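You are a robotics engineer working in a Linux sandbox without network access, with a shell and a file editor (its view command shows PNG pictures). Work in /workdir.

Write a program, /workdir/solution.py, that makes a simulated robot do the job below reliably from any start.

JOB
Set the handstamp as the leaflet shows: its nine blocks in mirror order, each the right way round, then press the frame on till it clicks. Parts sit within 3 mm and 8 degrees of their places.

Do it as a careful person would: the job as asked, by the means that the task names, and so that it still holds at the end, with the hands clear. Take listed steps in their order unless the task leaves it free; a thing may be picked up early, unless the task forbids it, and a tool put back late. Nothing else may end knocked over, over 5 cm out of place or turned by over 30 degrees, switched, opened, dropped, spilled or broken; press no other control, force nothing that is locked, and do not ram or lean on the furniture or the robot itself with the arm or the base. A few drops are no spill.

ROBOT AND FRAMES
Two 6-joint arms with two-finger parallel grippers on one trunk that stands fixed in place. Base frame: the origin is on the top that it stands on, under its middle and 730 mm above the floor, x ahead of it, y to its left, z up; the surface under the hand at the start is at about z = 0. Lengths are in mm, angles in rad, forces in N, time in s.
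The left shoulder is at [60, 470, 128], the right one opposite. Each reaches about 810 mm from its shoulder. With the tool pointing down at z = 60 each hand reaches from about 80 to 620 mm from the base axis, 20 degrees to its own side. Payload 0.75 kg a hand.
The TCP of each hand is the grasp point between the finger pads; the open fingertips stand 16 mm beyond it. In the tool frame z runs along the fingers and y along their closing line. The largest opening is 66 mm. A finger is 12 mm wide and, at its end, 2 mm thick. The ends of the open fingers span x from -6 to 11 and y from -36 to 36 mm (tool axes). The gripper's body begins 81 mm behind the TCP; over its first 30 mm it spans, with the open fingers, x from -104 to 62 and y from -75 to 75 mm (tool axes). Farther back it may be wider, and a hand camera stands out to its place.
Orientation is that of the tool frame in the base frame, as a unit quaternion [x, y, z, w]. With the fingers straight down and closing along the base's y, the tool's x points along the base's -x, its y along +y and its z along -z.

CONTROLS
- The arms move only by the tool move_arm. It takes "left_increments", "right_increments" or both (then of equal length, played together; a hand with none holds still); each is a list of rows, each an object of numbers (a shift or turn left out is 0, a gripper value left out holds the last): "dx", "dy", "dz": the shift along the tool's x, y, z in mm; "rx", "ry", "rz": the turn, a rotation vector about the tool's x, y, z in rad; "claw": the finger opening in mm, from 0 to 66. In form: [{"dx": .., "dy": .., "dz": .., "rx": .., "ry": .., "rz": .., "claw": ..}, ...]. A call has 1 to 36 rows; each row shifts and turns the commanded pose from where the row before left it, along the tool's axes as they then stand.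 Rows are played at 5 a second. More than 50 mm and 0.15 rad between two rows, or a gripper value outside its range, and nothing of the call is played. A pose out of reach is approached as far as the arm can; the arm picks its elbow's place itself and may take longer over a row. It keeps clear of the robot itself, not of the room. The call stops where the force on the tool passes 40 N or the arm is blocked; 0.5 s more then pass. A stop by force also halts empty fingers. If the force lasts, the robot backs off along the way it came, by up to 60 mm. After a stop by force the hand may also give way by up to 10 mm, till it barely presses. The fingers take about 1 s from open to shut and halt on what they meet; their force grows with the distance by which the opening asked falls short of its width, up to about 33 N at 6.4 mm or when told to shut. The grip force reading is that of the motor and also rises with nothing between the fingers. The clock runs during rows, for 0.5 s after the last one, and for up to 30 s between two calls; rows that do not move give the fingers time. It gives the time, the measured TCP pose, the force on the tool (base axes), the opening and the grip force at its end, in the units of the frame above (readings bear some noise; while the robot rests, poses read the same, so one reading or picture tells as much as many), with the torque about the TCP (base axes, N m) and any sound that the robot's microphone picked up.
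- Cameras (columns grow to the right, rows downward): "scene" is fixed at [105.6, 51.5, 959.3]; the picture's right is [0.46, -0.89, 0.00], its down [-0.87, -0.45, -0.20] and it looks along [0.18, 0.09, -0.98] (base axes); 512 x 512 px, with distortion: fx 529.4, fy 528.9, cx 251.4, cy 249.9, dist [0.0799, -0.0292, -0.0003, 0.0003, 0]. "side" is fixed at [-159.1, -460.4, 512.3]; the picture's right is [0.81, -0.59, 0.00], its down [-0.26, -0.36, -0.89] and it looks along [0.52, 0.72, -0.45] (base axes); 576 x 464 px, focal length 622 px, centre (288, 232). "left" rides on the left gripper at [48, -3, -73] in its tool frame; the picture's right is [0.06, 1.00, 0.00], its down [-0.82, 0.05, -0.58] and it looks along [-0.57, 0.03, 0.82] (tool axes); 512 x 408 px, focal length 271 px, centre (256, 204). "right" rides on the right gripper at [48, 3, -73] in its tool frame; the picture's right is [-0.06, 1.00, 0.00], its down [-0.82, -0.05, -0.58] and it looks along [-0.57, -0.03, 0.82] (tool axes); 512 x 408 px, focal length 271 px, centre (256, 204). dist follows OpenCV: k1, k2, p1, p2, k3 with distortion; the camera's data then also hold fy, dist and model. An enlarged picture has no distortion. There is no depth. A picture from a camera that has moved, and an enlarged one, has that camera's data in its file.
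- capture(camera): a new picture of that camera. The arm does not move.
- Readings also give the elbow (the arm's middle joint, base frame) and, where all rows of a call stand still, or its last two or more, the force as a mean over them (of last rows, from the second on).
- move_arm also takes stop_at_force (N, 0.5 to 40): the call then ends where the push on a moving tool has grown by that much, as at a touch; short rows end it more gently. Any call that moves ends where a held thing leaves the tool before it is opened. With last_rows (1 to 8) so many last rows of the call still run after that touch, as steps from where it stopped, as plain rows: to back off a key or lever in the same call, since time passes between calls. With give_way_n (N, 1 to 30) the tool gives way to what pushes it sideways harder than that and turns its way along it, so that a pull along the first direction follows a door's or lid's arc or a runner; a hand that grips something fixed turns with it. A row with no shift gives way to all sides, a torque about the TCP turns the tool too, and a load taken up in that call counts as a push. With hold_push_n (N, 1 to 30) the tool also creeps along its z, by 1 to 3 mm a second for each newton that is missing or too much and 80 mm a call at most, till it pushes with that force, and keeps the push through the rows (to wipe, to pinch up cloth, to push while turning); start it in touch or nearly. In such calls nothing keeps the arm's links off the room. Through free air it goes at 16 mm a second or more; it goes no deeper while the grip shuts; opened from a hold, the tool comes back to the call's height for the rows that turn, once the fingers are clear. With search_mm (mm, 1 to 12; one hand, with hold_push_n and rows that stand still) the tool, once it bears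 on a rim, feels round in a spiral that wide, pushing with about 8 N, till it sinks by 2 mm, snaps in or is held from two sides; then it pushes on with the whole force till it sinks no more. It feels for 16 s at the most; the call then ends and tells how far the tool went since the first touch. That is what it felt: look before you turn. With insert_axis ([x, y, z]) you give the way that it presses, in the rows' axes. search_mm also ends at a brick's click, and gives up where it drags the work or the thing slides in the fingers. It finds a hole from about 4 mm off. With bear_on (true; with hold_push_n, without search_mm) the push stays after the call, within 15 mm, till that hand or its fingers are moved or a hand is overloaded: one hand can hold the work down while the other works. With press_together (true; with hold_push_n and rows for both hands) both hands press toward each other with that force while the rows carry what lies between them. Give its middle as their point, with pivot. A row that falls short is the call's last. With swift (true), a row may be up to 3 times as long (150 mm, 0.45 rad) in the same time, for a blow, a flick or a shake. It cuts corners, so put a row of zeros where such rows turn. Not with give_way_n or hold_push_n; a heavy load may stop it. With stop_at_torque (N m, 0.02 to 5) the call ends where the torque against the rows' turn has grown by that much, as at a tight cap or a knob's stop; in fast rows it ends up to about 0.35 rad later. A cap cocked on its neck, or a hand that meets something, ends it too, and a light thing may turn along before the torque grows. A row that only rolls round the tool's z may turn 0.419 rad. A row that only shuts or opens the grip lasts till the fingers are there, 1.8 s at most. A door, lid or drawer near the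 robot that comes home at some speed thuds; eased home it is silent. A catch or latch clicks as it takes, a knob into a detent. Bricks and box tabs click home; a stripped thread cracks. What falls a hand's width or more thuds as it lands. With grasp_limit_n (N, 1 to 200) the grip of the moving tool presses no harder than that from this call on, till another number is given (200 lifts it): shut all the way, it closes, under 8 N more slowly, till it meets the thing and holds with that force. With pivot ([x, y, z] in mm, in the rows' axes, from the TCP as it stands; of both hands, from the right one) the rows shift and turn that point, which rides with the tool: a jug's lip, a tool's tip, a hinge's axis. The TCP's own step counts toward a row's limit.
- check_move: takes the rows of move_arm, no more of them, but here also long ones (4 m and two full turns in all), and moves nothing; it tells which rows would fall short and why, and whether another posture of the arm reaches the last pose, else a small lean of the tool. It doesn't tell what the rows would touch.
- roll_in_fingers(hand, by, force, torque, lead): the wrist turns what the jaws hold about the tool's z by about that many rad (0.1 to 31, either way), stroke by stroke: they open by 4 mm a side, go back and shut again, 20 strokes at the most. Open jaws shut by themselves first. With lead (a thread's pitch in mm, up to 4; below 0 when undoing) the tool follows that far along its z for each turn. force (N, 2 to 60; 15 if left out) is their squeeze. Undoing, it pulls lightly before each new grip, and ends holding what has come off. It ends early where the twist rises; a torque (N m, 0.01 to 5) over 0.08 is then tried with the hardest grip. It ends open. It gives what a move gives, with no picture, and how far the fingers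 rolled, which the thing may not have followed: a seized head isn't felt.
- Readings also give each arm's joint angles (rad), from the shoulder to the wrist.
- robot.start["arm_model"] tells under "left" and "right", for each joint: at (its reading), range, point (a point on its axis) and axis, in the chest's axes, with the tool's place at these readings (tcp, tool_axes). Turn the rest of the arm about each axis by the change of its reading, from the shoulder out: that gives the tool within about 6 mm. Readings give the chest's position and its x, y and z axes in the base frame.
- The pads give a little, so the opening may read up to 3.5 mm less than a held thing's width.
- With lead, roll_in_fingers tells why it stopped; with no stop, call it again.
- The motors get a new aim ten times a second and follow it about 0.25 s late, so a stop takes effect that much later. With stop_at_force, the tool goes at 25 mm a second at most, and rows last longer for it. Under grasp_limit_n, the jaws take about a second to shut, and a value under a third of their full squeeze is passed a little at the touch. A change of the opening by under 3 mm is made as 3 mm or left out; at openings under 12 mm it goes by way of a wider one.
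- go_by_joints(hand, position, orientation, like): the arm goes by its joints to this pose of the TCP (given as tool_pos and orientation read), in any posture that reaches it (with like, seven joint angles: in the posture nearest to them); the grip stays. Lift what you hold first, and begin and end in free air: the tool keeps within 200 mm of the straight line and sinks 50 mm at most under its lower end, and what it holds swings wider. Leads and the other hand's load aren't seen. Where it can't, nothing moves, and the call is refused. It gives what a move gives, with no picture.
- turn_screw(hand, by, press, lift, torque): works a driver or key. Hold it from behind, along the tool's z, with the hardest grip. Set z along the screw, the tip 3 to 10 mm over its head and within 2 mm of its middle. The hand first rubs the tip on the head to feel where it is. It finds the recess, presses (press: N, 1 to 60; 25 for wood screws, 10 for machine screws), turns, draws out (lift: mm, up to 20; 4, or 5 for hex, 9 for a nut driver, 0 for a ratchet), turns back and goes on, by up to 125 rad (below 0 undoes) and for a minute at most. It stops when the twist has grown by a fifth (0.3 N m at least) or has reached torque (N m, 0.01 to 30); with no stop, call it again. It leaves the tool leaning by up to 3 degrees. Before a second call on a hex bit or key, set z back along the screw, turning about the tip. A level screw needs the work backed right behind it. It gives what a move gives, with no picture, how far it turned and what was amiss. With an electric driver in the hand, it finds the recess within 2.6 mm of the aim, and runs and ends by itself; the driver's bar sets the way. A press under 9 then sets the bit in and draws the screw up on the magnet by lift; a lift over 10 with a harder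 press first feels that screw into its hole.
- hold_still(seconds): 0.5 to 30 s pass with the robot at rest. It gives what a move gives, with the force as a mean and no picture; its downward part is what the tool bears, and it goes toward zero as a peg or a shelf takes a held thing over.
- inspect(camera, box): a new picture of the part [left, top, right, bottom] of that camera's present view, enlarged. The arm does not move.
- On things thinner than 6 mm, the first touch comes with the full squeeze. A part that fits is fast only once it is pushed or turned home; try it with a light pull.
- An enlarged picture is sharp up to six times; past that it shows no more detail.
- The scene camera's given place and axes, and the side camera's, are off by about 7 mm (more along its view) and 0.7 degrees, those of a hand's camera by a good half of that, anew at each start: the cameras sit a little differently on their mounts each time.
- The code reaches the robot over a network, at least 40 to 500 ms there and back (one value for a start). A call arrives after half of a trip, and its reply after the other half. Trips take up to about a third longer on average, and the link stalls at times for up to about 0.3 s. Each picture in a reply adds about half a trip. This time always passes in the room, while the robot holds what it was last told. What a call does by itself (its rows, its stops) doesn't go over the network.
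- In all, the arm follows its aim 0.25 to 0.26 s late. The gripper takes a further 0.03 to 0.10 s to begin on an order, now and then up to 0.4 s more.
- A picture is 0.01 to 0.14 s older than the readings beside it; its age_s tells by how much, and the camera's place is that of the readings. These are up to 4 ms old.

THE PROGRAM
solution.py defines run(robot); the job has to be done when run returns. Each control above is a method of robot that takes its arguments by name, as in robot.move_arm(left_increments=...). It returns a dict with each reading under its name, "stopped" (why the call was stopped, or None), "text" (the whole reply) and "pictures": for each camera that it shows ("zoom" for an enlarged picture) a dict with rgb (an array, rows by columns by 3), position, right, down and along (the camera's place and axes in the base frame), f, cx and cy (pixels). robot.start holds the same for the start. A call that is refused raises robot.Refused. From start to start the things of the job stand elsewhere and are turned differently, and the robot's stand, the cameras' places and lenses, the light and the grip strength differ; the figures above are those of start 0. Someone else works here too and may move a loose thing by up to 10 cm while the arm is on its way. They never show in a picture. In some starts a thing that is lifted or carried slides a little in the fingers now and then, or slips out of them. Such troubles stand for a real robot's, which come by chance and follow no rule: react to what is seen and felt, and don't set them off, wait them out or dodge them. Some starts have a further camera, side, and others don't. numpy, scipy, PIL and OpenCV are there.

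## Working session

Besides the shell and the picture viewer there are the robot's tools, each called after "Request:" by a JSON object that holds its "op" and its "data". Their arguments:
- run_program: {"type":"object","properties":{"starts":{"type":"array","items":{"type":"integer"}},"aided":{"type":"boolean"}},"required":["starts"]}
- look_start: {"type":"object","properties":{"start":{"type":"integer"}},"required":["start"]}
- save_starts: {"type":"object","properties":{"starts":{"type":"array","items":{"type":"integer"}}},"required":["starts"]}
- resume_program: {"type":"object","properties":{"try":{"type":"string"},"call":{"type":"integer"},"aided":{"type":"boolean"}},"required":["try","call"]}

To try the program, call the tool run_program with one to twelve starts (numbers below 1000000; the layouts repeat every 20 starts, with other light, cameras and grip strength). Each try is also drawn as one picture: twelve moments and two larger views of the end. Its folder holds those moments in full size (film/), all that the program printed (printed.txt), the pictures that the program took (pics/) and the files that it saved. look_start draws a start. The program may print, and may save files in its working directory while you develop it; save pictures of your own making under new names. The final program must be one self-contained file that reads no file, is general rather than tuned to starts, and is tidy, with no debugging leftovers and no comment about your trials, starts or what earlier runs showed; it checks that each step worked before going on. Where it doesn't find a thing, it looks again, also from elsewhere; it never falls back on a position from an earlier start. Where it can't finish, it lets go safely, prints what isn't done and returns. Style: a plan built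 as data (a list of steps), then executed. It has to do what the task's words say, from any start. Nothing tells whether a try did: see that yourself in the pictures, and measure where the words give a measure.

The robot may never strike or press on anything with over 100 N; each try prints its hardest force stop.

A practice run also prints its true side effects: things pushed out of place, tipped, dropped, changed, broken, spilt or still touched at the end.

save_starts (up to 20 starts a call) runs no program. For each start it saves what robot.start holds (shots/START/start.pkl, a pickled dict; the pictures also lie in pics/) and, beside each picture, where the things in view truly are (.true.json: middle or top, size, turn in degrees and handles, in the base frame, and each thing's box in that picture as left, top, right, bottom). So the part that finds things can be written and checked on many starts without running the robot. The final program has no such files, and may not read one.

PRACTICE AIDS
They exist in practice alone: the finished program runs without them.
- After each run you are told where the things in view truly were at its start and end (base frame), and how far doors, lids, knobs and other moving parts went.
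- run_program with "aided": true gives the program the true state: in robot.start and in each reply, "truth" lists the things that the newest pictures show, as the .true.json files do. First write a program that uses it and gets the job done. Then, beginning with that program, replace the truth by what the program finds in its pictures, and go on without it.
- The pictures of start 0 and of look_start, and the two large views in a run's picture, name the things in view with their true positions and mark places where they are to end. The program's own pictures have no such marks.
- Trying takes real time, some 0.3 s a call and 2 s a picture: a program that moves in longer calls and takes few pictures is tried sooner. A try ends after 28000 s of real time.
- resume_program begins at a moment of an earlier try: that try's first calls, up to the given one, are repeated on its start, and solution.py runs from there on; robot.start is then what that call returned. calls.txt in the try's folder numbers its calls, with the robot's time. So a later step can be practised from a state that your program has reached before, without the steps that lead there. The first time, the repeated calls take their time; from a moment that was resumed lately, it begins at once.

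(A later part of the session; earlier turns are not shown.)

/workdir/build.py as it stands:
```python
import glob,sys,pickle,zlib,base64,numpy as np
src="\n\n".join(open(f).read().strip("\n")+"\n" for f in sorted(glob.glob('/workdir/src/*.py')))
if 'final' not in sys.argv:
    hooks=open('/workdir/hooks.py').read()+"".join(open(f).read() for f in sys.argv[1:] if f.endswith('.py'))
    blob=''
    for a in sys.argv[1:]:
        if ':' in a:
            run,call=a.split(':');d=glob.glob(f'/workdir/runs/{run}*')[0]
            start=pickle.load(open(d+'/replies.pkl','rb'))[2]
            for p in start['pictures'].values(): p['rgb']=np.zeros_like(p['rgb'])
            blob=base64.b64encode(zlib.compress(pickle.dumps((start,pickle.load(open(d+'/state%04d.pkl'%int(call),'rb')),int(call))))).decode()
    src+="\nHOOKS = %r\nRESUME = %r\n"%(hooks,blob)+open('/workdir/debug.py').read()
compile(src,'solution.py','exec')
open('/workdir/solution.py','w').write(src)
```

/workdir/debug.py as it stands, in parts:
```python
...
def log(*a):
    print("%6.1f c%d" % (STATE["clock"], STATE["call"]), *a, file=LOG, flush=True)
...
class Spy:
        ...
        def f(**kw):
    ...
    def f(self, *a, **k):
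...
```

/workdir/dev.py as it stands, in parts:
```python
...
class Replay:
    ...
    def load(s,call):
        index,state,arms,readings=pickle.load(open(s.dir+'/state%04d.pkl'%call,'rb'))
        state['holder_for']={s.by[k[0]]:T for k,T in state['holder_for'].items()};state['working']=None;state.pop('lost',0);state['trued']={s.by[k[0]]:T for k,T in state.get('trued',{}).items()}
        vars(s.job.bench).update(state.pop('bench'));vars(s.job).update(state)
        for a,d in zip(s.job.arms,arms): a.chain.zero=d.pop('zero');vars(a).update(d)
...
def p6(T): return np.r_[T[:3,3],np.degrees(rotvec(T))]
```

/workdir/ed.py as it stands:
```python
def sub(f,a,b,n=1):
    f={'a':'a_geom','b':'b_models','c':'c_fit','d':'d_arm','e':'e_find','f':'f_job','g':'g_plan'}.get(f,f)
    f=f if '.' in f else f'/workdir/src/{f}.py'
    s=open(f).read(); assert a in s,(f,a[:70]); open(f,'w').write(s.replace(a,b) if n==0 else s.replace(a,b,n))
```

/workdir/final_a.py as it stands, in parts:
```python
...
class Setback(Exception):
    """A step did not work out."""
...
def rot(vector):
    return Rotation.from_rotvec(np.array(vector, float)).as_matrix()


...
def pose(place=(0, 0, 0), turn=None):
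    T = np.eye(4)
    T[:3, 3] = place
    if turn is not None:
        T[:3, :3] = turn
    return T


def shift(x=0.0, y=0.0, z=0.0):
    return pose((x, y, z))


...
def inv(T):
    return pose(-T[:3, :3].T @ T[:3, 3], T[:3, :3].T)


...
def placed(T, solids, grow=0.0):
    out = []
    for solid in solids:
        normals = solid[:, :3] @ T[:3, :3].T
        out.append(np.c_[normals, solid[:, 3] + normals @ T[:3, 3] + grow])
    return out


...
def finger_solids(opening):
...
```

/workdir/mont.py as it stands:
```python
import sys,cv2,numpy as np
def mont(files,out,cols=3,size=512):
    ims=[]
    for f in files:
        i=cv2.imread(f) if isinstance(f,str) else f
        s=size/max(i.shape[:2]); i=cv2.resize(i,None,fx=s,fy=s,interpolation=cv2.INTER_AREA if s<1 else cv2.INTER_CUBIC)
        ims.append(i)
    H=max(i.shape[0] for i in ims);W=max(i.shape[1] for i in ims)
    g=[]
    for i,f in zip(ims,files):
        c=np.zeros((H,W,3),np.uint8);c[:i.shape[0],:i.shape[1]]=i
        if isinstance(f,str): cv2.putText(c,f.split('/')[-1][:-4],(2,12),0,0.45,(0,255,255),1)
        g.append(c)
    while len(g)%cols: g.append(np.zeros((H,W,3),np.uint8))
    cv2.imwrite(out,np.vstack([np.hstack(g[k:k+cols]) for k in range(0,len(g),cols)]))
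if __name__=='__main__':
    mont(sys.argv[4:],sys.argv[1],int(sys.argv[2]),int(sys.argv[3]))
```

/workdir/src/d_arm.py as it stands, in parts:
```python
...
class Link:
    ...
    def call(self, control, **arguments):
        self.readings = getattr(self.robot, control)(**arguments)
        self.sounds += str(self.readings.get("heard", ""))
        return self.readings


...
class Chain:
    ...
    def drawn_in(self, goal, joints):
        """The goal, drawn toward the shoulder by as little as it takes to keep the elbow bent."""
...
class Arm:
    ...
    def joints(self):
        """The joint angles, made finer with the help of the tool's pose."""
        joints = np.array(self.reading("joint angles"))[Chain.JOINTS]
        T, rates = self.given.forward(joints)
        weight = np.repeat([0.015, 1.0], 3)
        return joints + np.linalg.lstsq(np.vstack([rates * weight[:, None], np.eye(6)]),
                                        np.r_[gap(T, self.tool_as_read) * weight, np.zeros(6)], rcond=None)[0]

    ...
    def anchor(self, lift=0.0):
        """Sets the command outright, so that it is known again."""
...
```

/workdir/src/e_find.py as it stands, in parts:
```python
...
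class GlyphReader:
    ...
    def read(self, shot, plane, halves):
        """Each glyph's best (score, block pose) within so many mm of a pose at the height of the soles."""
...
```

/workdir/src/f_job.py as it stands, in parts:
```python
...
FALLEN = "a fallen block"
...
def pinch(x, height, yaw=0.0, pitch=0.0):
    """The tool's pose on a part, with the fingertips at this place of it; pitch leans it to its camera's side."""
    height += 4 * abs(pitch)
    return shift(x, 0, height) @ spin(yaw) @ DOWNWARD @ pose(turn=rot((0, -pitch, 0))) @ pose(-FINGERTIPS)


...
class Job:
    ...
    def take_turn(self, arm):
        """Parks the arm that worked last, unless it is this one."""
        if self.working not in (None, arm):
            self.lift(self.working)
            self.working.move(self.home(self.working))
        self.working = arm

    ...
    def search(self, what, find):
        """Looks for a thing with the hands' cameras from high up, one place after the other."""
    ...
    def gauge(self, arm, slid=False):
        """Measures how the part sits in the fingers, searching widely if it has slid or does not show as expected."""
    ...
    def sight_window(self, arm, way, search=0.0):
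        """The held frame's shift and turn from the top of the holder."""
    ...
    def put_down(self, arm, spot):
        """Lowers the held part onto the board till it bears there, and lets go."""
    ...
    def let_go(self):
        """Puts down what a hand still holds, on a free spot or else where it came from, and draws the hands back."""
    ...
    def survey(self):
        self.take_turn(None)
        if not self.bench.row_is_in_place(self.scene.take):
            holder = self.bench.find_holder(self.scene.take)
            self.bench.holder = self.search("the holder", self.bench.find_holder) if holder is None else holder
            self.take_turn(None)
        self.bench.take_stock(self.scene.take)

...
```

View /workdir/v/a.png

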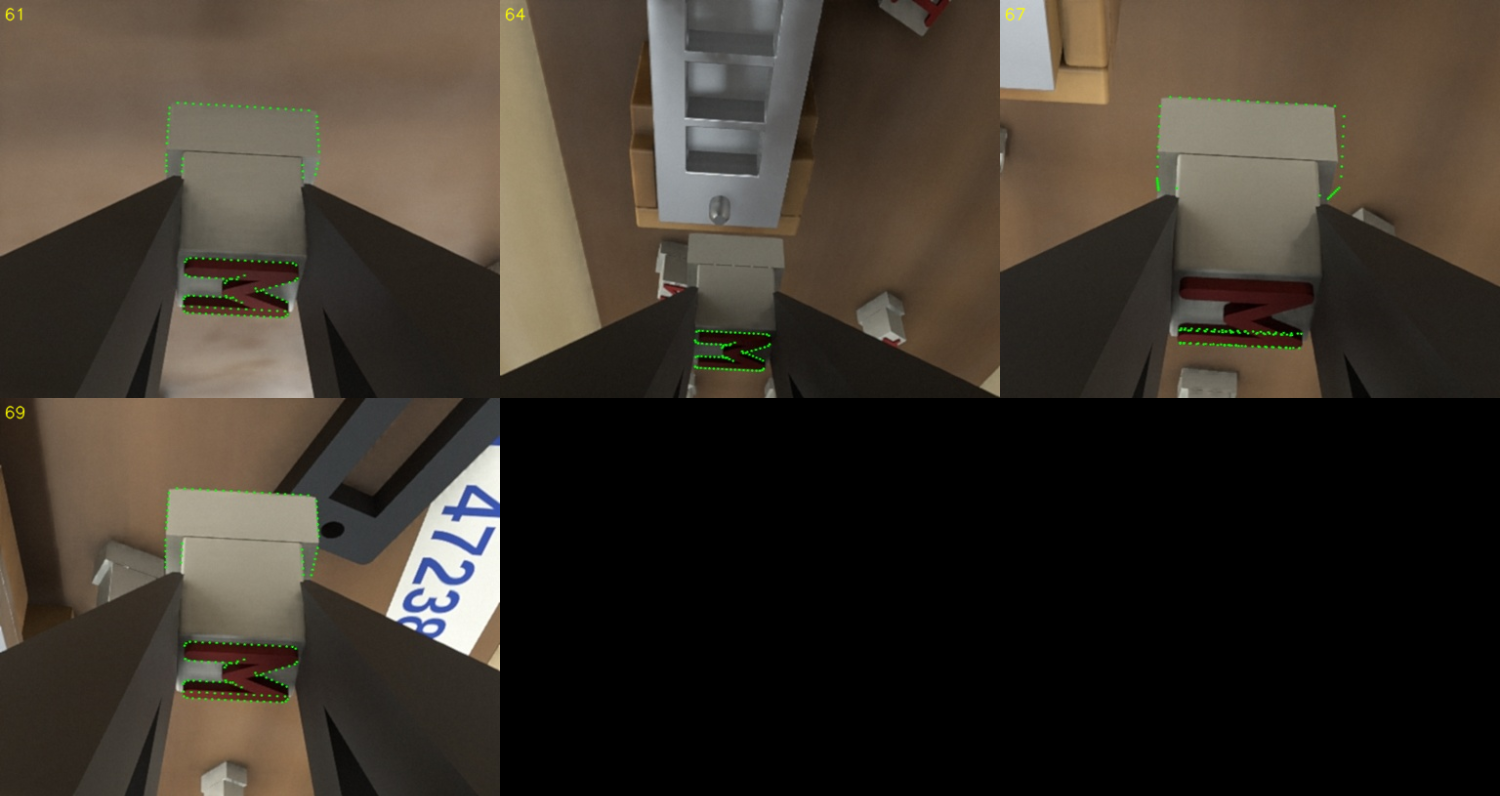

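```bash
cd /workdir && cat > e14.py <<'EOF'
from ed import sub
sub('d','''    def anchor(self, lift=0.0):
        """Sets the command outright, so that it is known again."""
        for higher in (0, 2, 5, 10):
            self.command = shift(z=lift + higher) @ self.tool_as_read
            with contextlib.suppress(self.link.robot.Refused):
                self.link.call("go_by_joints", hand=self.side, position=self.command[:3, 3].tolist(),
                               orientation=Rotation.from_matrix(self.command[:3, :3]).as_quat().tolist())
                return
        raise Setback(f"the {self.side} arm takes no new aim")
''','''    def anchor(self, lift=0.0):
        """Sets the command outright, so that it is known again."""
        self.command = self.given.drawn_in(shift(z=lift) @ self.tool_as_read, self.joints)
        self.link.call("go_by_joints", hand=self.side, position=self.command[:3, 3].tolist(),
                       orientation=Rotation.from_matrix(self.command[:3, :3]).as_quat().tolist())
''')
sub('d','''        return np.r_[min(joints[0], self.SWING), joints[1:]]
''','''        return self.clear_of_trunk(joints)

    def clear_of_trunk(self, joints):
        return np.r_[min(joints[0], self.SWING), joints[1:]]
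''')
sub('d','path.append(between if joints is None else joints)','path.append(between if joints is None else self.chain.clear_of_trunk(joints))')
sub('f','''        self.taken_from = None                  # where that part lay
''','''        self.taken = None                       # where that part lay, and the grip on it there
''')
sub('f','self.taken_from, self.bench.unconfirmed = guess, [guess]','self.taken, self.bench.unconfirmed = (guess, grip), [guess]')
sub('f','''        if self.load:
            with contextlib.suppress(Setback):
                self.put_down(arm, self.taken_from)
        self.take_turn(None)
''','''        if self.load:
            with contextlib.suppress(Setback):
                self.put_down(arm, self.taken[0])
        if self.load:
            # It cannot be stood as it sits in the fingers now, so the hand goes down as it did to take it.
            self.load, self.held = FALLEN, inv(self.taken[1])
            self.put_down(arm, self.taken[0])
        self.take_turn(None)
''')
sub('f','''    def survey(self):
        self.take_turn(None)
''','''    def survey(self):
        self.let_go()
''')
EOF
PYTHONPATH=. python3 e14.py; grep -n taken_from src/* *.py | grep -v "^solution\|^final\|^e[0-9]"; cat > t_ga.py <<'EOF'
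from dev import *
import re,multiprocessing as mp
def one(d):
    out=[]
    try: P=Replay(d[5:])
    except Exception: return out
    calls=sorted(int(f[-8:-4]) for f in glob.glob(P.dir+'/state*.pkl'));g=None;held=None;alarm=None
    for l in open(d+'/log.txt'):
        m=re.search(r'> seat_block \w (\w)',l)
        if m: g=m[1]
        if '> lay_frame' in l: g='frame'
        m=re.search(r'c(\d+) SETBACK.*moved in the fingers',l)
        if m:
            c=int(m[1]);P.load(max(k for k in calls if k<=c-1));job=P.job
            i=next(k for k in range(c+1,c+9) if P.R[k-P.first][0]=='inspect')
            pics=[]
            for k in range(i,i+5):
                if P.R[k-P.first][0]!='inspect': break
                shot,arm=P.shot(k);shot.screens=placed(arm.tool,finger_solids(arm.opening),0.7);pics.append(shot)
            n=[0]
            def look(points=None): n[0]+=1;return pics[0]
            arm.look=look;job.look_along=lambda *a:pics[1:4]
            job.load,job.held=g,held
            try: job.gauge(arm,True);r=(p6(inv(job.held)@inv(pinch(0,0)))-h)[[0,2,4]].round(1)
            except Setback as e: r=e
            alarm=[d[5:],c,g,round(h[4]),n[0],r];out.append(alarm)
        m=re.search(r'(gauge \w( True)?|sight_window.*) held \[(.*?)\]',l)
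        if m:
            h2=np.array(m[3].split(),float)
            if alarm: alarm.append((h2-h)[[0,2,4]].round(1));alarm=None
            h=h2;held=inv(pose(h[:3],rot(np.radians(h[3:])))@pinch(0,0))
    return out
ds=sorted(glob.glob('runs/035*')+glob.glob('runs/032*')+glob.glob('runs/027*'))
with mp.Pool(4) as p:
    for o in sum(p.map(one,ds),[]): print(*o)
EOF
python3 t_ga.py
```

```text
multiprocessing.pool.RemoteTraceback: 
"""
Traceback (most recent call last):
  File "/workdir/t_ga.py", line 19, in one
    shot,arm=P.shot(k);shot.screens=placed(arm.tool,finger_solids(arm.opening),0.7);pics.append(shot)
                                           ^^^^^^^^
AttributeError: 'NoneType' object has no attribute 'tool'
"""

The above exception was the direct cause of the following exception:

Traceback (most recent call last):
  File "/workdir/t_ga.py", line 35, in <module>
    for o in sum(p.map(one,ds),[]): print(*o)
                 ~~~~~^^^^^^^^
AttributeError: 'NoneType' object has no attribute 'tool'
```

```bash
cd /workdir && python3 - <<'EOF'
s=open('t_ga.py').read()
s=s.replace("if P.R[k-P.first][0]!='inspect': break","if P.R[k-P.first][0]!='inspect' or P.R[k-P.first][1]['camera']=='scene': break")
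s=s.replace("            n=[0]\n","            if not pics: continue\n            n=[0]\n")
s=s.replace("range(c+1,c+9)","range(c+1,c+19)")
open('t_ga.py','w').write(s)
EOF
python3 t_ga.py
```

```text
027_start140 61 M 0 3 [ 0.1  2.1 -0.3] [ 0.   2.3 -0.2]
027_start140 271 2 0 3 [ 0.   1.3 -0.1] [-0.   1.4 -0. ]
027_start141 520 frame 2 1 [ 0.3 -0.7  6.5] [ 0.3 -0.7  6.5]
027_start141 552 frame 9 1 [0.6 0.3 3.4] [0.6 0.2 3.4]
027_start142 322 8 15 3 [-0.1  2.2  0.8] [-0.1  2.2  0.9]
027_start144 522 frame -12 1 [ 0.1  0.  -1.9] [ 0.1  0.  -1.9]
027_start147 73 M -11 3 [0.2 0.9 0.1] [0.1 0.9 0.1]
027_start147 110 I 0 3 [ 0.1  1.  -0.3] [-0.   1.3 -0.2]
027_start147 243 7 0 3 [0.3 1.2 0. ] [0.2 1.4 0. ]
027_start147 448 frame 1 1 [-0.1  0.1  2.1] [-0.1  0.1  2. ]
027_start148 428 frame 0 1 [-0.   0.2 -2.4] [ 0.   0.2 -2.4]
032_start152 65 M -23 3 [ 0.1  2.3 -0.5] [-0.1  2.4 -0.4]
032_start152 137 N 0 3 [ 0.2  2.8 -0.1] [ 0.1  3.  -0.1]
032_start152 277 2 0 3 [ 0.3  5.4 -0.9] [ 0.1  5.8 -0.9]
032_start152 310 3 0 3 [ 0.3  3.5 -0.3] [ 0.2  3.8 -0.2]
032_start153 486 frame 1 1 [-0.2  0.1  3.6] [-0.2  0.1  3.6]
032_start153 529 frame 4 1 [-0.2  0.1  3.3] [-0.2  0.1  3.3]
032_start154 435 frame 0 1 [-0.2  0.1  2.6] [-0.2  0.1  2.6]
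032_start155 152 N 0 3 [ 0.2  4.2 -0.2] [ 0.   4.5 -0.2]
032_start155 163 N 0 3 [ 0.1  1.4 -0.1] [ 0.   1.5 -0. ]
032_start155 319 7 0 3 [0.2 0.8 0.1] [0.1 0.9 0.2]
032_start155 361 2 0 3 [ 0.1  1.1 -0.1] [ 0.   1.3 -0. ]
032_start156 454 frame 2 1 [-0.2  0.   3.2] [-0.2  0.   3.2]
032_start158 62 M -11 3 [-0.3  1.7 -0.8] [-0.1  1.5 -0.4]
032_start158 95 I 0 3 [ 0.1  1.1 -0.3] [ 0.1  1.2 -0.2]
032_start158 135 N 0 3 [ 0.1  1.6 -0.4] [ 0.1  1.6 -0.3]
032_start158 420 frame 1 1 [-0.   0.   2.4] [-0.   0.   2.4]
032_start160 146 N 7 3 [-0.   1.2  0.3] [-0.1  1.2  0.3]
032_start160 385 8 -24 3 [ 0.1  1.3 -0.8] [ 0.2  1.3 -0.5]
032_start160 390 8 -24 3 [-0.4  0.3 -0.5] [-0.   0.   0.1]
035_start24 200 T -23 3 [ 0.2  2.  -0.6] [ 0.1  2.1 -0.6]
035_start24 298 4 -23 3 [ 0.3  2.3 -0.8] [ 0.2  2.3 -0.6]
035_start24 372 2 -11 3 [ 0.1  2.3 -0.7] [ 0.   2.5 -0.7]
035_start24 573 frame -13 1 [ 0.2 -0.  -2.6] [ 0.2 -0.  -2.6]
035_start39 159 T -24 3 [ 0.4 -0.2 -0.8] [ 0.4 -0.1 -0.5]
035_start39 168 T -24 3 [-0.  -0.  -0.5] [0. 0. 0.]
035_start39 174 T -24 3 [-0.1  0.  -0.5] [-0.  0. -0.]
035_start39 179 T -24 3 [-0.1  0.  -0.5] [-0.   0.  -0.1]
035_start39 187 T -24 3 [-0.1  0.  -0.4] [0.  0.  0.1]
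035_start39 322 7 -11 3 [ 0.2  1.2 -0.4] [ 0.1  1.2 -0.3]
035_start39 394 3 -11 3 [-0.1  1.6 -0.5] [-0.1  1.7 -0.4]
035_start5010 64 M -23 3 [-0.   1.8 -0.1] [0.1 1.8 0.1]
035_start604 161 N 15 3 [ 0.5  2.5 -0.9] [ 0.5  2.6 -0.9]
035_start604 278 T -23 3 [ 0.4  1.  -1.3] [ 0.3  1.  -1.2]
035_start604 488 2 -24 3 [-1.2  3.3  1.4] [-1.1  3.4  1.7]
035_start604 526 3 0 3 [ 0.   2.6 -0.1] [ 0.   2.6 -0.1]
035_start79 193 T -23 3 [ 0.5 -0.2 -1.5] [ -7.3   0.3 -34.6]
035_start79 314 T -22 3 [ 0.3 -0.1 -1.4] [ -7.7   1.2 -35.5]
```

```bash
cd /workdir && python3 build.py && awk 'length>120' src/*.py
```

```text
(no output)
```

Request:
{"op": "run_program", "data": {"starts": [79,604,5010,24,64,84,99,59]}}

```text
start 79: the program ran to its end; ended at 774 s after 521 calls; force stops 0; side effects: none; picture: runs/036_start79/film.png
truly, at the start (base frame, mm): letter m block middle [281.0, 163.0, 23.0], turned -162.0 degrees; letter i block middle [207.0, -132.0, 23.0], turned 106.0 degrees; letter n block middle [155.0, -160.0, 23.0], turned -102.0 degrees; letter t block middle [155.0, 195.0, 23.0], turned -99.0 degrees; figure four block middle [222.0, -191.0, 23.0], turned 20.0 degrees; figure seven block middle [155.0, 140.0, 23.0], turned -84.0 degrees; figure two block middle [240.0, 311.0, 23.0], turned -66.0 degrees; figure three block middle [220.0, 140.0, 23.0], turned -8.0 degrees; figure eight block middle [169.0, -212.0, 23.0], turned -113.0 degrees; retaining frame middle [260.0, -10.0, 15.0], turned -90.0 degrees; handstamp leaflet middle [516.0, 99.0, 133.0], turned -94.0 degrees; letter k block middle [220.0, -270.0, 23.0], turned -96.0 degrees; type holder middle [170.0, -10.0, 40.0], turned -90.0 degrees; type board middle [230.0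, -10.0, 27.0], turned -90.0 degrees; figure six block middle [155.0, -270.0, 23.0], turned -83.0 degrees; letter a block middle [155.0, 250.0, 23.0], turned -76.0 degrees
truly, at the end (base frame, mm): letter m block middle [170.0, -74.0, 64.0], turned -90.0 degrees; letter i block middle [170.0, -58.0, 64.0], turned 90.0 degrees; letter n block middle [170.0, -43.0, 64.0], turned 90.0 degrees; letter t block middle [170.0, -28.0, 64.0], turned -90.0 degrees; figure four block middle [170.0, -5.0, 64.0], turned -90.0 degrees; figure seven block middle [170.0, 10.0, 64.0], turned -90.0 degrees; figure two block middle [170.0, 26.0, 64.0], turned -90.0 degrees; figure three block middle [170.0, 40.0, 64.0], turned -90.0 degrees; figure eight block middle [170.0, 56.0, 64.0], turned 90.0 degrees; retaining frame middle [170.0, -9.0, 66.0], turned -90.0 degrees; letter k block middle [220.0, -270.0, 23.0], turned -96.0 degrees; figure six block middle [155.0, -270.0, 23.0], turned -83.0 degrees; letter a block middle [155.0, 250.0, 23.0], turned -76.0 degrees; handstamp leaflet middle [516.0, 99.0, 133.0], turned -94.0 degrees; tasting tray middle [245.0, 835.0, 14.0], turned -90.0 degrees
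The stamp is set and its frame has clicked on.

start 604: the program ran to its end; ended at 1161 s after 657 calls; force stops 0; side effects: none; picture: runs/036_start604/film.png
truly, at the start (base frame, mm): letter m block middle [319.0, 187.0, 23.0], turned -174.0 degrees; letter i block middle [224.0, -130.0, 23.0], turned 134.0 degrees; letter n block middle [149.0, -149.0, 23.0], turned -159.0 degrees; letter t block middle [176.0, 189.0, 23.0], turned -123.0 degrees; figure four block middle [260.0, -202.0, 23.0], turned 62.0 degrees; figure seven block middle [150.0, 116.0, 23.0], turned -69.0 degrees; figure two block middle [267.0, 221.0, 23.0], turned 89.0 degrees; figure three block middle [210.0, 109.0, 23.0], turned -26.0 degrees; figure eight block middle [155.0, -215.0, 23.0], turned -87.0 degrees; retaining frame middle [302.0, 24.0, 15.0], turned -68.0 degrees; letter k block middle [220.0, -270.0, 23.0], turned -96.0 degrees; type board middle [230.0, -10.0, 27.0], turned -90.0 degrees; handstamp leaflet middle [514.0, -96.0, 133.0], turned -93.0 degrees; type holder middle [170.0, -10.0, 40.0], turned -90.0 degrees; figure six block middle [155.0, -270.0, 23.0], turned -83.0 degrees; letter a block middle [155.0, 250.0, 23.0], turned -76.0 degrees
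truly, at the end (base frame, mm): letter m block middle [170.0, -76.0, 64.0], turned -91.0 degrees; letter i block middle [170.0, -60.0, 64.0], turned 89.0 degrees; letter n block middle [170.0, -45.0, 64.0], turned 89.0 degrees; letter t block middle [170.0, -30.0, 64.0], turned -91.0 degrees; figure four block middle [170.0, -7.0, 64.0], turned -91.0 degrees; figure seven block middle [171.0, 8.0, 64.0], turned -91.0 degrees; figure two block middle [171.0, 23.0, 64.0], turned -90.0 degrees; figure three block middle [171.0, 38.0, 64.0], turned -90.0 degrees; figure eight block middle [171.0, 53.0, 64.0], turned -90.0 degrees; retaining frame middle [170.0, -11.0, 66.0], turned -90.0 degrees; letter k block middle [220.0, -270.0, 23.0], turned -96.0 degrees; figure six block middle [155.0, -270.0, 23.0], turned -83.0 degrees; letter a block middle [155.0, 250.0, 23.0], turned -76.0 degrees; tasting tray middle [245.0, 835.0, 14.0], turned -90.0 degrees
set block 4: the part does not line up with its place
The stamp is set and its frame has clicked on.

start 5010: the program ran to its end; ended at 976 s after 619 calls; force stops 0; side effects: none; picture: runs/036_start5010/film.png
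truly, at the start (base frame, mm): letter m block middle [330.0, 157.0, 23.0], turned 169.0 degrees; letter i block middle [266.0, -97.0, 23.0], turned -114.0 degrees; letter n block middle [205.0, -210.0, 23.0], turned -102.0 degrees; letter t block middle [222.0, 139.0, 23.0], turned 91.0 degrees; figure four block middle [307.0, -239.0, 23.0], turned 146.0 degrees; figure seven block middle [205.0, 90.0, 23.0], turned -84.0 degrees; figure two block middle [262.0, 255.0, 23.0], turned 35.0 degrees; figure three block middle [259.0, 102.0, 23.0], turned -132.0 degrees; figure eight block middle [204.0, -288.0, 23.0], turned -131.0 degrees; retaining frame middle [358.0, 3.0, 15.0], turned -114.0 degrees; type holder middle [220.0, -60.0, 40.0], turned -90.0 degrees; type board middle [280.0, -60.0, 27.0], turned -90.0 degrees; letter k block middle [270.0, -320.0, 23.0], turned -96.0 degrees; figure six block middle [205.0, -320.0, 23.0], turned -83.0 degrees; letter a block middle [205.0, 200.0, 23.0], turned -76.0 degrees; handstamp leaflet middle [567.0, -158.0, 133.0], turned -90.0 degrees
truly, at the end (base frame, mm): letter m block middle [220.0, -124.0, 64.0], turned -90.0 degrees; letter i block middle [220.0, -108.0, 64.0], turned 89.0 degrees; letter n block middle [220.0, -93.0, 64.0], turned 89.0 degrees; letter t block middle [220.0, -78.0, 64.0], turned -91.0 degrees; figure four block middle [220.0, -55.0, 64.0], turned -91.0 degrees; figure seven block middle [220.0, -40.0, 64.0], turned -90.0 degrees; figure two block middle [221.0, -25.0, 64.0], turned -90.0 degrees; figure three block middle [220.0, -9.0, 64.0], turned -90.0 degrees; figure eight block middle [221.0, 5.0, 64.0], turned 90.0 degrees; retaining frame middle [220.0, -59.0, 66.0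], turned -90.0 degrees; letter k block middle [270.0, -320.0, 23.0], turned -96.0 degrees; figure six block middle [205.0, -320.0, 23.0], turned -83.0 degrees; letter a block middle [205.0, 200.0, 23.0], turned -76.0 degrees; tasting tray middle [295.0, 785.0, 14.0], turned -90.0 degrees; handstamp leaflet middle [567.0, -158.0, 133.0], turned -90.0 degrees
get the hands ready: it found no way there; nothing moved
The stamp is set and its frame has clicked on.

start 24: the program ran to its end; ended at 950 s after 654 calls; force stops 0; side effects: none; picture: runs/036_start24/film.png
truly, at the start (base frame, mm): letter m block middle [319.0, 187.0, 23.0], turned -174.0 degrees; letter i block middle [224.0, -130.0, 23.0], turned 134.0 degrees; letter n block middle [149.0, -149.0, 23.0], turned -159.0 degrees; letter t block middle [176.0, 189.0, 23.0], turned -123.0 degrees; figure four block middle [260.0, -202.0, 23.0], turned 62.0 degrees; figure seven block middle [150.0, 116.0, 23.0], turned -69.0 degrees; figure two block middle [267.0, 221.0, 23.0], turned 89.0 degrees; figure three block middle [210.0, 109.0, 23.0], turned -26.0 degrees; figure eight block middle [155.0, -215.0, 23.0], turned -87.0 degrees; retaining frame middle [302.0, 24.0, 15.0], turned -68.0 degrees; type board middle [230.0, -10.0, 27.0], turned -90.0 degrees; type holder middle [170.0, -10.0, 40.0], turned -90.0 degrees; letter k block middle [220.0, -270.0, 23.0], turned -96.0 degrees; handstamp leaflet middle [514.0, -96.0, 133.0], turned -93.0 degrees; letter a block middle [155.0, 250.0, 23.0], turned -76.0 degrees; figure six block middle [155.0, -270.0, 23.0], turned -83.0 degrees
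truly, at the end (base frame, mm): letter m block middle [170.0, -76.0, 64.0], turned -90.0 degrees; letter i block middle [170.0, -60.0, 64.0], turned 90.0 degrees; letter n block middle [170.0, -45.0, 64.0], turned 90.0 degrees; letter t block middle [170.0, -30.0, 64.0], turned -90.0 degrees; figure four block middle [170.0, -7.0, 64.0], turned -90.0 degrees; figure seven block middle [170.0, 8.0, 64.0], turned -90.0 degrees; figure two block middle [170.0, 23.0, 64.0], turned -90.0 degrees; figure three block middle [170.0, 38.0, 64.0], turned -90.0 degrees; figure eight block middle [170.0, 53.0, 64.0], turned -90.0 degrees; retaining frame middle [170.0, -11.0, 66.0], turned -90.0 degrees; letter k block middle [220.0, -270.0, 23.0], turned -96.0 degrees; figure six block middle [155.0, -270.0, 23.0], turned -83.0 degrees; letter a block middle [155.0, 250.0, 23.0], turned -76.0 degrees; tasting tray middle [245.0, 835.0, 14.0], turned -90.0 degrees
set block 4: the part does not line up with its place
The stamp is set and its frame has clicked on.

start 64: the program ran to its end; ended at 1008 s after 698 calls; force stops 0; side effects: none; picture: runs/036_start64/film.png
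truly, at the start (base frame, mm): letter m block middle [319.0, 187.0, 23.0], turned -174.0 degrees; letter i block middle [224.0, -130.0, 23.0], turned 134.0 degrees; letter n block middle [149.0, -149.0, 23.0], turned -159.0 degrees; letter t block middle [176.0, 189.0, 23.0], turned -123.0 degrees; figure four block middle [260.0, -202.0, 23.0], turned 62.0 degrees; figure seven block middle [150.0, 116.0, 23.0], turned -69.0 degrees; figure two block middle [267.0, 221.0, 23.0], turned 89.0 degrees; figure three block middle [210.0, 109.0, 23.0], turned -26.0 degrees; figure eight block middle [155.0, -215.0, 23.0], turned -87.0 degrees; retaining frame middle [302.0, 24.0, 15.0], turned -68.0 degrees; letter k block middle [220.0, -270.0, 23.0], turned -96.0 degrees; handstamp leaflet middle [514.0, -96.0, 133.0], turned -93.0 degrees; type board middle [230.0, -10.0, 27.0], turned -90.0 degrees; type holder middle [170.0, -10.0, 40.0], turned -90.0 degrees; figure six block middle [155.0, -270.0, 23.0], turned -83.0 degrees; letter a block middle [155.0, 250.0, 23.0], turned -76.0 degrees
truly, at the end (base frame, mm): letter m block middle [170.0, -75.0, 64.0], turned -90.0 degrees; letter i block middle [170.0, -60.0, 64.0], turned 90.0 degrees; letter n block middle [170.0, -45.0, 64.0], turned 90.0 degrees; letter t block middle [171.0, -30.0, 64.0], turned -90.0 degrees; figure four block middle [171.0, -7.0, 64.0], turned -90.0 degrees; figure seven block middle [171.0, 8.0, 64.0], turned -90.0 degrees; figure two block middle [171.0, 23.0, 64.0], turned -90.0 degrees; figure three block middle [171.0, 38.0, 64.0], turned -90.0 degrees; figure eight block middle [171.0, 53.0, 64.0], turned -90.0 degrees; retaining frame middle [171.0, -11.0, 66.0], turned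 -90.0 degrees; letter k block middle [220.0, -270.0, 23.0], turned -96.0 degrees; figure six block middle [155.0, -270.0, 23.0], turned -83.0 degrees; letter a block middle [155.0, 250.0, 23.0], turned -76.0 degrees
set block 4: the part does not go into its place
The stamp is set and its frame has clicked on.

start 84: the program ran to its end; ended at 896 s after 570 calls; force stops 0; side effects: none; picture: runs/036_start84/film.png
truly, at the start (base frame, mm): letter m block middle [319.0, 187.0, 23.0], turned -174.0 degrees; letter i block middle [224.0, -130.0, 23.0], turned 134.0 degrees; letter n block middle [149.0, -149.0, 23.0], turned -159.0 degrees; letter t block middle [176.0, 189.0, 23.0], turned -123.0 degrees; figure four block middle [260.0, -202.0, 23.0], turned 62.0 degrees; figure seven block middle [150.0, 116.0, 23.0], turned -69.0 degrees; figure two block middle [267.0, 221.0, 23.0], turned 89.0 degrees; figure three block middle [210.0, 109.0, 23.0], turned -26.0 degrees; figure eight block middle [155.0, -215.0, 23.0], turned -87.0 degrees; retaining frame middle [302.0, 24.0, 15.0], turned -68.0 degrees; letter k block middle [220.0, -270.0, 23.0], turned -96.0 degrees; type board middle [230.0, -10.0, 27.0], turned -90.0 degrees; type holder middle [170.0, -10.0, 40.0], turned -90.0 degrees; figure six block middle [155.0, -270.0, 23.0], turned -83.0 degrees; handstamp leaflet middle [514.0, -96.0, 133.0], turned -93.0 degrees; letter a block middle [155.0, 250.0, 23.0], turned -76.0 degrees
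truly, at the end (base frame, mm): letter m block middle [170.0, -75.0, 64.0], turned -90.0 degrees; letter i block middle [170.0, -60.0, 64.0], turned 89.0 degrees; letter n block middle [170.0, -46.0, 64.0], turned 90.0 degrees; letter t block middle [170.0, -30.0, 64.0], turned -90.0 degrees; figure four block middle [170.0, -7.0, 64.0], turned -90.0 degrees; figure seven block middle [171.0, 8.0, 64.0], turned -90.0 degrees; figure two block middle [171.0, 23.0, 64.0], turned -90.0 degrees; figure three block middle [170.0, 38.0, 64.0], turned -90.0 degrees; figure eight block middle [171.0, 54.0, 64.0], turned -90.0 degrees; retaining frame middle [170.0, -11.0, 66.0], turned -90.0 degrees; letter k block middle [220.0, -270.0, 23.0], turned -96.0 degrees; figure six block middle [155.0, -270.0, 23.0], turned -83.0 degrees; letter a block middle [155.0, 250.0, 23.0], turned -76.0 degrees
set block 4: the part does not line up with its place
The stamp is set and its frame has clicked on.

start 99: the program ran to its end; ended at 954 s after 573 calls; force stops 0; side effects: none; picture: runs/036_start99/film.png
truly, at the start (base frame, mm): letter m block middle [281.0, 163.0, 23.0], turned -162.0 degrees; letter i block middle [207.0, -132.0, 23.0], turned 107.0 degrees; letter n block middle [155.0, -160.0, 23.0], turned -102.0 degrees; letter t block middle [155.0, 195.0, 23.0], turned -99.0 degrees; figure four block middle [222.0, -191.0, 23.0], turned 20.0 degrees; figure seven block middle [155.0, 140.0, 23.0], turned -84.0 degrees; figure two block middle [240.0, 311.0, 23.0], turned -66.0 degrees; figure three block middle [220.0, 140.0, 23.0], turned -8.0 degrees; figure eight block middle [169.0, -212.0, 23.0], turned -113.0 degrees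; retaining frame middle [260.0, -10.0, 15.0], turned -90.0 degrees; type holder middle [170.0, -10.0, 40.0], turned -90.0 degrees; type board middle [230.0, -10.0, 27.0], turned -90.0 degrees; letter k block middle [220.0, -270.0, 23.0], turned -96.0 degrees; handstamp leaflet middle [516.0, 99.0, 133.0], turned -94.0 degrees; figure six block middle [155.0, -270.0, 23.0], turned -83.0 degrees; letter a block middle [155.0, 250.0, 23.0], turned -76.0 degrees
truly, at the end (base frame, mm): letter m block middle [170.0, -73.0, 64.0], turned -90.0 degrees; letter i block middle [170.0, -58.0, 64.0], turned 90.0 degrees; letter n block middle [170.0, -43.0, 64.0], turned 90.0 degrees; letter t block middle [170.0, -28.0, 64.0], turned -90.0 degrees; figure four block middle [170.0, -5.0, 64.0], turned -90.0 degrees; figure seven block middle [170.0, 10.0, 64.0], turned -90.0 degrees; figure two block middle [170.0, 25.0, 64.0], turned -90.0 degrees; figure three block middle [170.0, 41.0, 64.0], turned -90.0 degrees; figure eight block middle [170.0, 56.0, 64.0], turned 90.0 degrees; retaining frame middle [170.0, -9.0, 66.0], turned -90.0 degrees; letter k block middle [220.0, -270.0, 23.0], turned -96.0 degrees; figure six block middle [155.0, -270.0, 23.0], turned -83.0 degrees; letter a block middle [155.0, 250.0, 23.0], turned -76.0 degrees; handstamp leaflet middle [516.0, 99.0, 133.0], turned -94.0 degrees; tasting tray middle [245.0, 835.0, 14.0], turned -90.0 degrees
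The stamp is set and its frame has clicked on.

start 59: the program ran to its end; ended at 834 s after 583 calls; force stops 0; side effects: none; picture: runs/036_start59/film.png
truly, at the start (base frame, mm): letter m block middle [281.0, 163.0, 23.0], turned -162.0 degrees; letter i block middle [207.0, -132.0, 23.0], turned 106.0 degrees; letter n block middle [155.0, -160.0, 23.0], turned -102.0 degrees; letter t block middle [155.0, 195.0, 23.0], turned -99.0 degrees; figure four block middle [222.0, -191.0, 23.0], turned 20.0 degrees; figure seven block middle [155.0, 140.0, 23.0], turned -84.0 degrees; figure two block middle [240.0, 311.0, 23.0], turned -66.0 degrees; figure three block middle [220.0, 140.0, 23.0], turned -8.0 degrees; figure eight block middle [169.0, -212.0, 23.0], turned -113.0 degrees; retaining frame middle [260.0, -10.0, 15.0], turned -90.0 degrees; handstamp leaflet middle [516.0, 99.0, 133.0], turned -94.0 degrees; letter k block middle [220.0, -270.0, 23.0], turned -96.0 degrees; type holder middle [170.0, -10.0, 40.0], turned -90.0 degrees; type board middle [230.0, -10.0, 27.0], turned -90.0 degrees; figure six block middle [155.0, -270.0, 23.0], turned -83.0 degrees; letter a block middle [155.0, 250.0, 23.0], turned -76.0 degrees
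truly, at the end (base frame, mm): letter m block middle [171.0, -73.0, 64.0], turned -90.0 degrees; letter i block middle [171.0, -58.0, 64.0], turned 91.0 degrees; letter n block middle [170.0, -43.0, 64.0], turned 90.0 degrees; letter t block middle [170.0, -28.0, 64.0], turned -90.0 degrees; figure four block middle [170.0, -5.0, 64.0], turned -90.0 degrees; figure seven block middle [170.0, 10.0, 64.0], turned -90.0 degrees; figure two block middle [170.0, 26.0, 64.0], turned -90.0 degrees; figure three block middle [170.0, 40.0, 64.0], turned -90.0 degrees; figure eight block middle [170.0, 56.0, 64.0], turned 90.0 degrees; retaining frame middle [170.0, -9.0, 66.0], turned -90.0 degrees; letter k block middle [220.0, -270.0, 23.0], turned -96.0 degrees; figure six block middle [155.0, -270.0, 23.0], turned -83.0 degrees; letter a block middle [155.0, 250.0, 23.0], turned -76.0 degrees; handstamp leaflet middle [516.0, 99.0, 133.0], turned -94.0 degrees; tasting tray middle [245.0, 835.0, 14.0], turned -90.0 degrees
The stamp is set and its frame has clicked on.
```

```bash
cd /workdir && for s in 604 24 84; do echo == $s; grep -n -B9 "does not line up" runs/036_start$s/log.txt | grep -v "sight_block\|grip\|sink" | cut -c1-190; done; echo == 64;  grep -n -B60 "does not go" runs/036_start64/log.txt | grep -v "sight_block\|grip" | cut -c1-170 | tail -32; head -5 runs/036_start5010/log.txt | cut -c1-200
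```

```text
== 604
141- 416.3 c216   gauge r held [ 1.11  0.02 12.93 -0.03 15.    0.22] measure:0.99/1.00/134
142- 416.3 c216 > seat_block r 4
143- 427.7 c219   sight_pocket r 6 off [ 7.21 24.86 42.19 -0.02 -1.   -2.81] H [ -2.68 160.04  62.45   3.5   -0.15  -0.22] t_pocket:1.00/1.00/59 t_pocket:0.94/0.00/279
144- 432.5 c221   approach 20 miss [ 8.81 -1.55  0.65  0.07 -0.03 -0.97] 
145- 432.5 c222   sight_pocket r 3 off [ 0.84  6.75 22.89 -3.98 -0.3  -0.77] H [ -2.25 161.03  61.29   3.5    0.19  -0.41] t_pocket:1.00/1.00/59 t_pocket:1.00/0.00/258
146- 437.3 c224   approach 10 miss [ 5.48 -1.21 -0.4   0.05 -0.03 -1.04] 
147- 437.3 c225   sight_pocket r 0 off [ 0.79  3.48  3.53 -4.46 -0.24 -0.88] H [ -1.85 162.04  60.92   3.99   0.42  -0.58] t_pocket:1.00/1.00/59 t_pocket:1.00/0.00/233
148- 441.9 c227   approach 10 miss [ 4.66 -1.52  0.29 -0.19 -0.09 -0.52] 
149- 441.9 c228   sight_pocket r 0 off [ 1.57  5.23  3.67 -4.38 -0.43 -0.56] H [ -1.88 161.65  60.8    4.45   0.6   -0.57] t_pocket:1.00/1.00/59 t_pocket:1.00/0.00/231
150: 441.9 c228 SETBACK seat_block the part does not line up with its place 
== 24
156- 392.5 c243   gauge r held [-0.79  0.01 11.94 -0.26 15.16  0.09] measure:1.00/1.00/111
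157- 392.5 c243 > seat_block r 4
158- 403.1 c246   sight_pocket r 6 off [ 6.02 23.32 44.57  0.05 -0.84 -2.44] H [ -3.5  153.86  62.55   1.53  -0.15  -0.94] t_pocket:1.00/1.00/59 t_pocket:0.94/0.00/274
159- 407.1 c248   approach 20 miss [ 6.61 -1.93 -0.72 -0.04  0.06 -1.14] 
160- 407.1 c249   sight_pocket r 3 off [ 0.88  4.61 21.19 -4.63 -0.38 -0.71] H [ -2.73 155.55  61.1    2.09   0.12  -1.36] t_pocket:1.00/1.00/59 t_pocket:1.00/0.00/235
161- 411.0 c251   approach 10 miss [ 6.49 -1.32 -1.24 -0.14  0.26 -1.04] 
162- 411.0 c252   sight_pocket r 0 off [ 0.69  4.51  2.06 -4.71 -0.42 -0.86] H [ -2.14 156.87  61.11   2.54   0.27  -1.56] t_pocket:1.00/1.00/59 t_pocket:1.00/0.00/227
163: 411.0 c252 SETBACK seat_block the part does not line up with its place 
== 84
149- 393.9 c229   sight_pocket r 3 off [ 2.33  3.05 20.98 -4.31 -0.4  -0.6 ] H [ -4.31 159.81  61.92   3.16   0.85  -0.81] t_pocket:1.00/1.00/59 t_pocket:1.00/0.00/232
150- 397.9 c231   approach 10 miss [ 2.86 -0.47 -0.54  0.07  0.04 -0.46] 
151- 397.9 c232   sight_pocket r 0 off [ 0.14  1.35  3.23 -4.4  -0.02 -0.45] H [ -3.78 160.39  61.58   3.52   0.87  -0.88] t_pocket:1.00/1.00/59 t_pocket:1.00/0.00/221
152- 402.0 c234   approach 10 miss [ 3.05 -1.25 -0.77 -0.25  0.2  -0.39] 
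153- 402.0 c235   sight_pocket r 0 off [ 1.32  2.96  2.29 -4.38 -0.4  -0.39] H [ -3.78 160.41  61.83   3.7    0.94  -0.94] t_pocket:1.00/1.00/59 t_pocket:1.00/0.00/225
154- 406.0 c237   approach 10 miss [ 2.98 -1.11 -0.26 -0.08  0.17 -0.66] 
155- 406.0 c238   sight_pocket r 0 off [ 1.13  3.04  3.08 -4.32 -0.18 -0.76] H [ -3.82 160.42  61.9    3.85   0.96  -0.91] t_pocket:1.00/1.00/59 t_pocket:1.00/0.00/224
156- 410.0 c240   approach 10 miss [ 5.09 -0.66  0.8   0.08 -0.1  -0.54] 
157- 410.0 c241   sight_pocket r 0 off [ 0.29  5.13  4.37 -3.52 -0.06 -0.61] H [ -3.59 160.56  61.64   3.47   1.02  -0.89] t_pocket:1.00/1.00/59 t_pocket:1.00/0.00/240
158: 410.0 c241 SETBACK seat_block the part does not line up with its place 
== 64
182- 441.8 c274   sight_pocket r 0 off [ 1.35  1.46  2.54 -4.14 -0.05 -0.17] H [ -2.86 157.22  60.98   2.72   0.44  -0.03] t_pocket:1.00/1.00/59 t_pocket:1.00/0.00/222
183- 445.7 c276   approach 10 miss [ 3.19 -0.71 -0.77 -0.08  0.01 -0.33] 
184- 445.7 c277   sight_pocket r 0 off [ 0.64  3.41  2.63 -4.01 -0.03 -0.44] H [ -2.75 157.05  60.86   2.71   0.39   0.05] t_pocket:1.00/1.00/59 t_pocket:1.00/0.00/224
185- 449.6 c279   approach 10 miss [ 3.66 -0.23  0.96 -0.07  0.05 -0.44] 
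186- 449.6 c280   sight_pocket r 0 off [ 0.43  3.64  4.29 -4.03 -0.03 -0.41] H [ -2.93 157.18  60.9    2.67   0.34  -0.02] t_pocket:1.00/1.00/59 t_pocket:1.00/0.00/222
187- 453.4 c282   approach 10 miss [ 3.23 -1.4  -1.01 -0.23  0.05 -0.43] 
188- 453.4 c283   sight_pocket r 0 off [ 1.5   3.24  2.52 -4.04 -0.23 -0.45] H [ -2.91 157.11  60.74   2.65   0.33  -0.02] t_pocket:1.00/1.00/59 t_pocket:1.00/0.00/226
189- 457.3 c285   approach 10 miss [ 2.76 -0.73 -0.54  0.07 -0.03 -0.5 ] 
190- 457.3 c286   sight_pocket r 0 off [ 0.6   2.74  2.46 -4.    0.05 -0.53] H [ -2.82 157.2   61.15   2.67   0.34  -0.02] t_pocket:1.00/1.00/59 t_pocket:1.00/0.00/223
191- 461.1 c288   approach 10 miss [ 3.34 -0.19  0.69 -0.15  0.12 -0.38] 
192- 461.1 c289   sight_pocket r 0 off [ 0.34  3.52  4.31 -4.1  -0.13 -0.46] H [ -2.91 157.1   60.87   2.64   0.31   0.04] t_pocket:1.00/1.00/59 t_pocket:1.00/0.00/221
193- 465.0 c291   approach 10 miss [ 3.5  -0.31  0.89  0.18  0.1  -0.55] 
194- 465.0 c292   sight_pocket r 0 off [ 0.4   3.45  4.13 -4.11  0.15 -0.56] H [ -3.1  157.16  61.05   2.64   0.35   0.03] t_pocket:1.00/1.00/59 t_pocket:1.00/0.00/222
195- 468.9 c294   approach 10 miss [ 3.81 -1.13 -0.05  0.21  0.14 -0.54] 
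196- 468.9 c295   sight_pocket r 0 off [ 0.84  3.77  3.52 -4.1   0.19 -0.5 ] H [ -2.91 157.18  60.89   2.6    0.36  -0.03] t_pocket:1.00/1.00/59 t_pocket:1.00/0.00/226
197- 472.7 c297   approach 10 miss [ 2.64 -0.96 -0.1  -0.38 -0.2  -0.4 ] 
198- 472.7 c298   sight_pocket r 0 off [ 1.02  2.91  3.14 -3.85 -0.39 -0.48] H [ -2.78 157.04  61.02   2.64   0.36   0.04] t_pocket:1.00/1.00/59 t_pocket:1.00/0.00/226
199- 476.6 c300   approach 10 miss [ 2.48  0.04 -0.33 -0.07  0.12 -0.26] 
200- 476.6 c301   sight_pocket r 0 off [ 0.07  2.4   3.23 -4.15 -0.01 -0.25] H [ -2.86 157.11  60.85   2.67   0.31  -0.  ] t_pocket:1.00/1.00/59 t_pocket:1.00/0.00/219
201- 480.5 c303   approach 10 miss [ 4.04 -2.3  -0.78  0.09 -0.23 -0.49] 
202- 480.5 c304   sight_pocket r 0 off [ 2.18  3.81  2.51 -3.75  0.02 -0.49] H [ -2.79 157.48  60.91   2.64   0.37  -0.02] t_pocket:1.00/1.00/59 t_pocket:1.00/0.00/231
203- 484.3 c306   approach 10 miss [ 3.29  0.23 -0.05  0.18 -0.05 -0.36] 
204- 484.3 c307   sight_pocket r 0 off [-0.15  3.84  3.3  -3.95  0.16 -0.41] H [ -2.97 157.04  60.95   2.63   0.38  -0.01] t_pocket:1.00/1.00/59 t_pocket:1.00/0.00/204
205- 490.0 c310   approach 10 miss [ 3.59 -0.59  1.01 -0.    0.11 -0.33] 
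206- 490.0 c311   sight_pocket r 0 off [ 0.62  3.67  4.33 -4.1  -0.02 -0.39] H [ -3.   157.    61.03   2.61   0.39   0.03] t_pocket:1.00/1.00/59 t_pocket:1.00/0.00/224
207- 493.8 c313   approach 10 miss [ 3.05 -0.16  1.56  0.13  0.1  -0.39] 
208- 493.8 c314   sight_pocket r 0 off [-0.14  3.01  4.9  -4.1   0.14 -0.4 ] H [ -2.77 157.08  61.12   2.6    0.37   0.01] t_pocket:1.00/1.00/59 t_pocket:1.00/0.00/220
209- 497.7 c316   approach 10 miss [ 3.6  -0.68 -0.8   0.17 -0.2  -0.57] 
210- 497.7 c317   sight_pocket r 0 off [ 0.76  3.49  2.82 -3.81  0.13 -0.54] H [ -2.94 157.27  60.89   2.61   0.4   -0.06] t_pocket:1.00/1.00/59 t_pocket:1.00/0.00/224
211- 501.6 c319   approach 10 miss [ 2.94 -0.5  -0.45 -0.14 -0.03 -0.23] 
212- 501.6 c320   sight_pocket r 0 off [ 0.6   3.05  3.02 -4.   -0.12 -0.31] H [ -2.97 157.22  60.79   2.64   0.37  -0.01] t_pocket:1.00/1.00/59 t_pocket:1.00/0.00/222
213: 501.6 c320 SETBACK seat_block the part does not go into its place 
   0.0 c0 > prepare
   7.1 c2 STOPPED move_arm stopped in row 23 (left hand): the arm was blocked; the commanded pose is now the measured one
   7.1 c2 > let_go
   7.1 c2 > prepare
  13.2 c5   find_fingers (True, array([ 49.41,  -6.24, -69.82])) _fingers:0.96/0.00/109
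```

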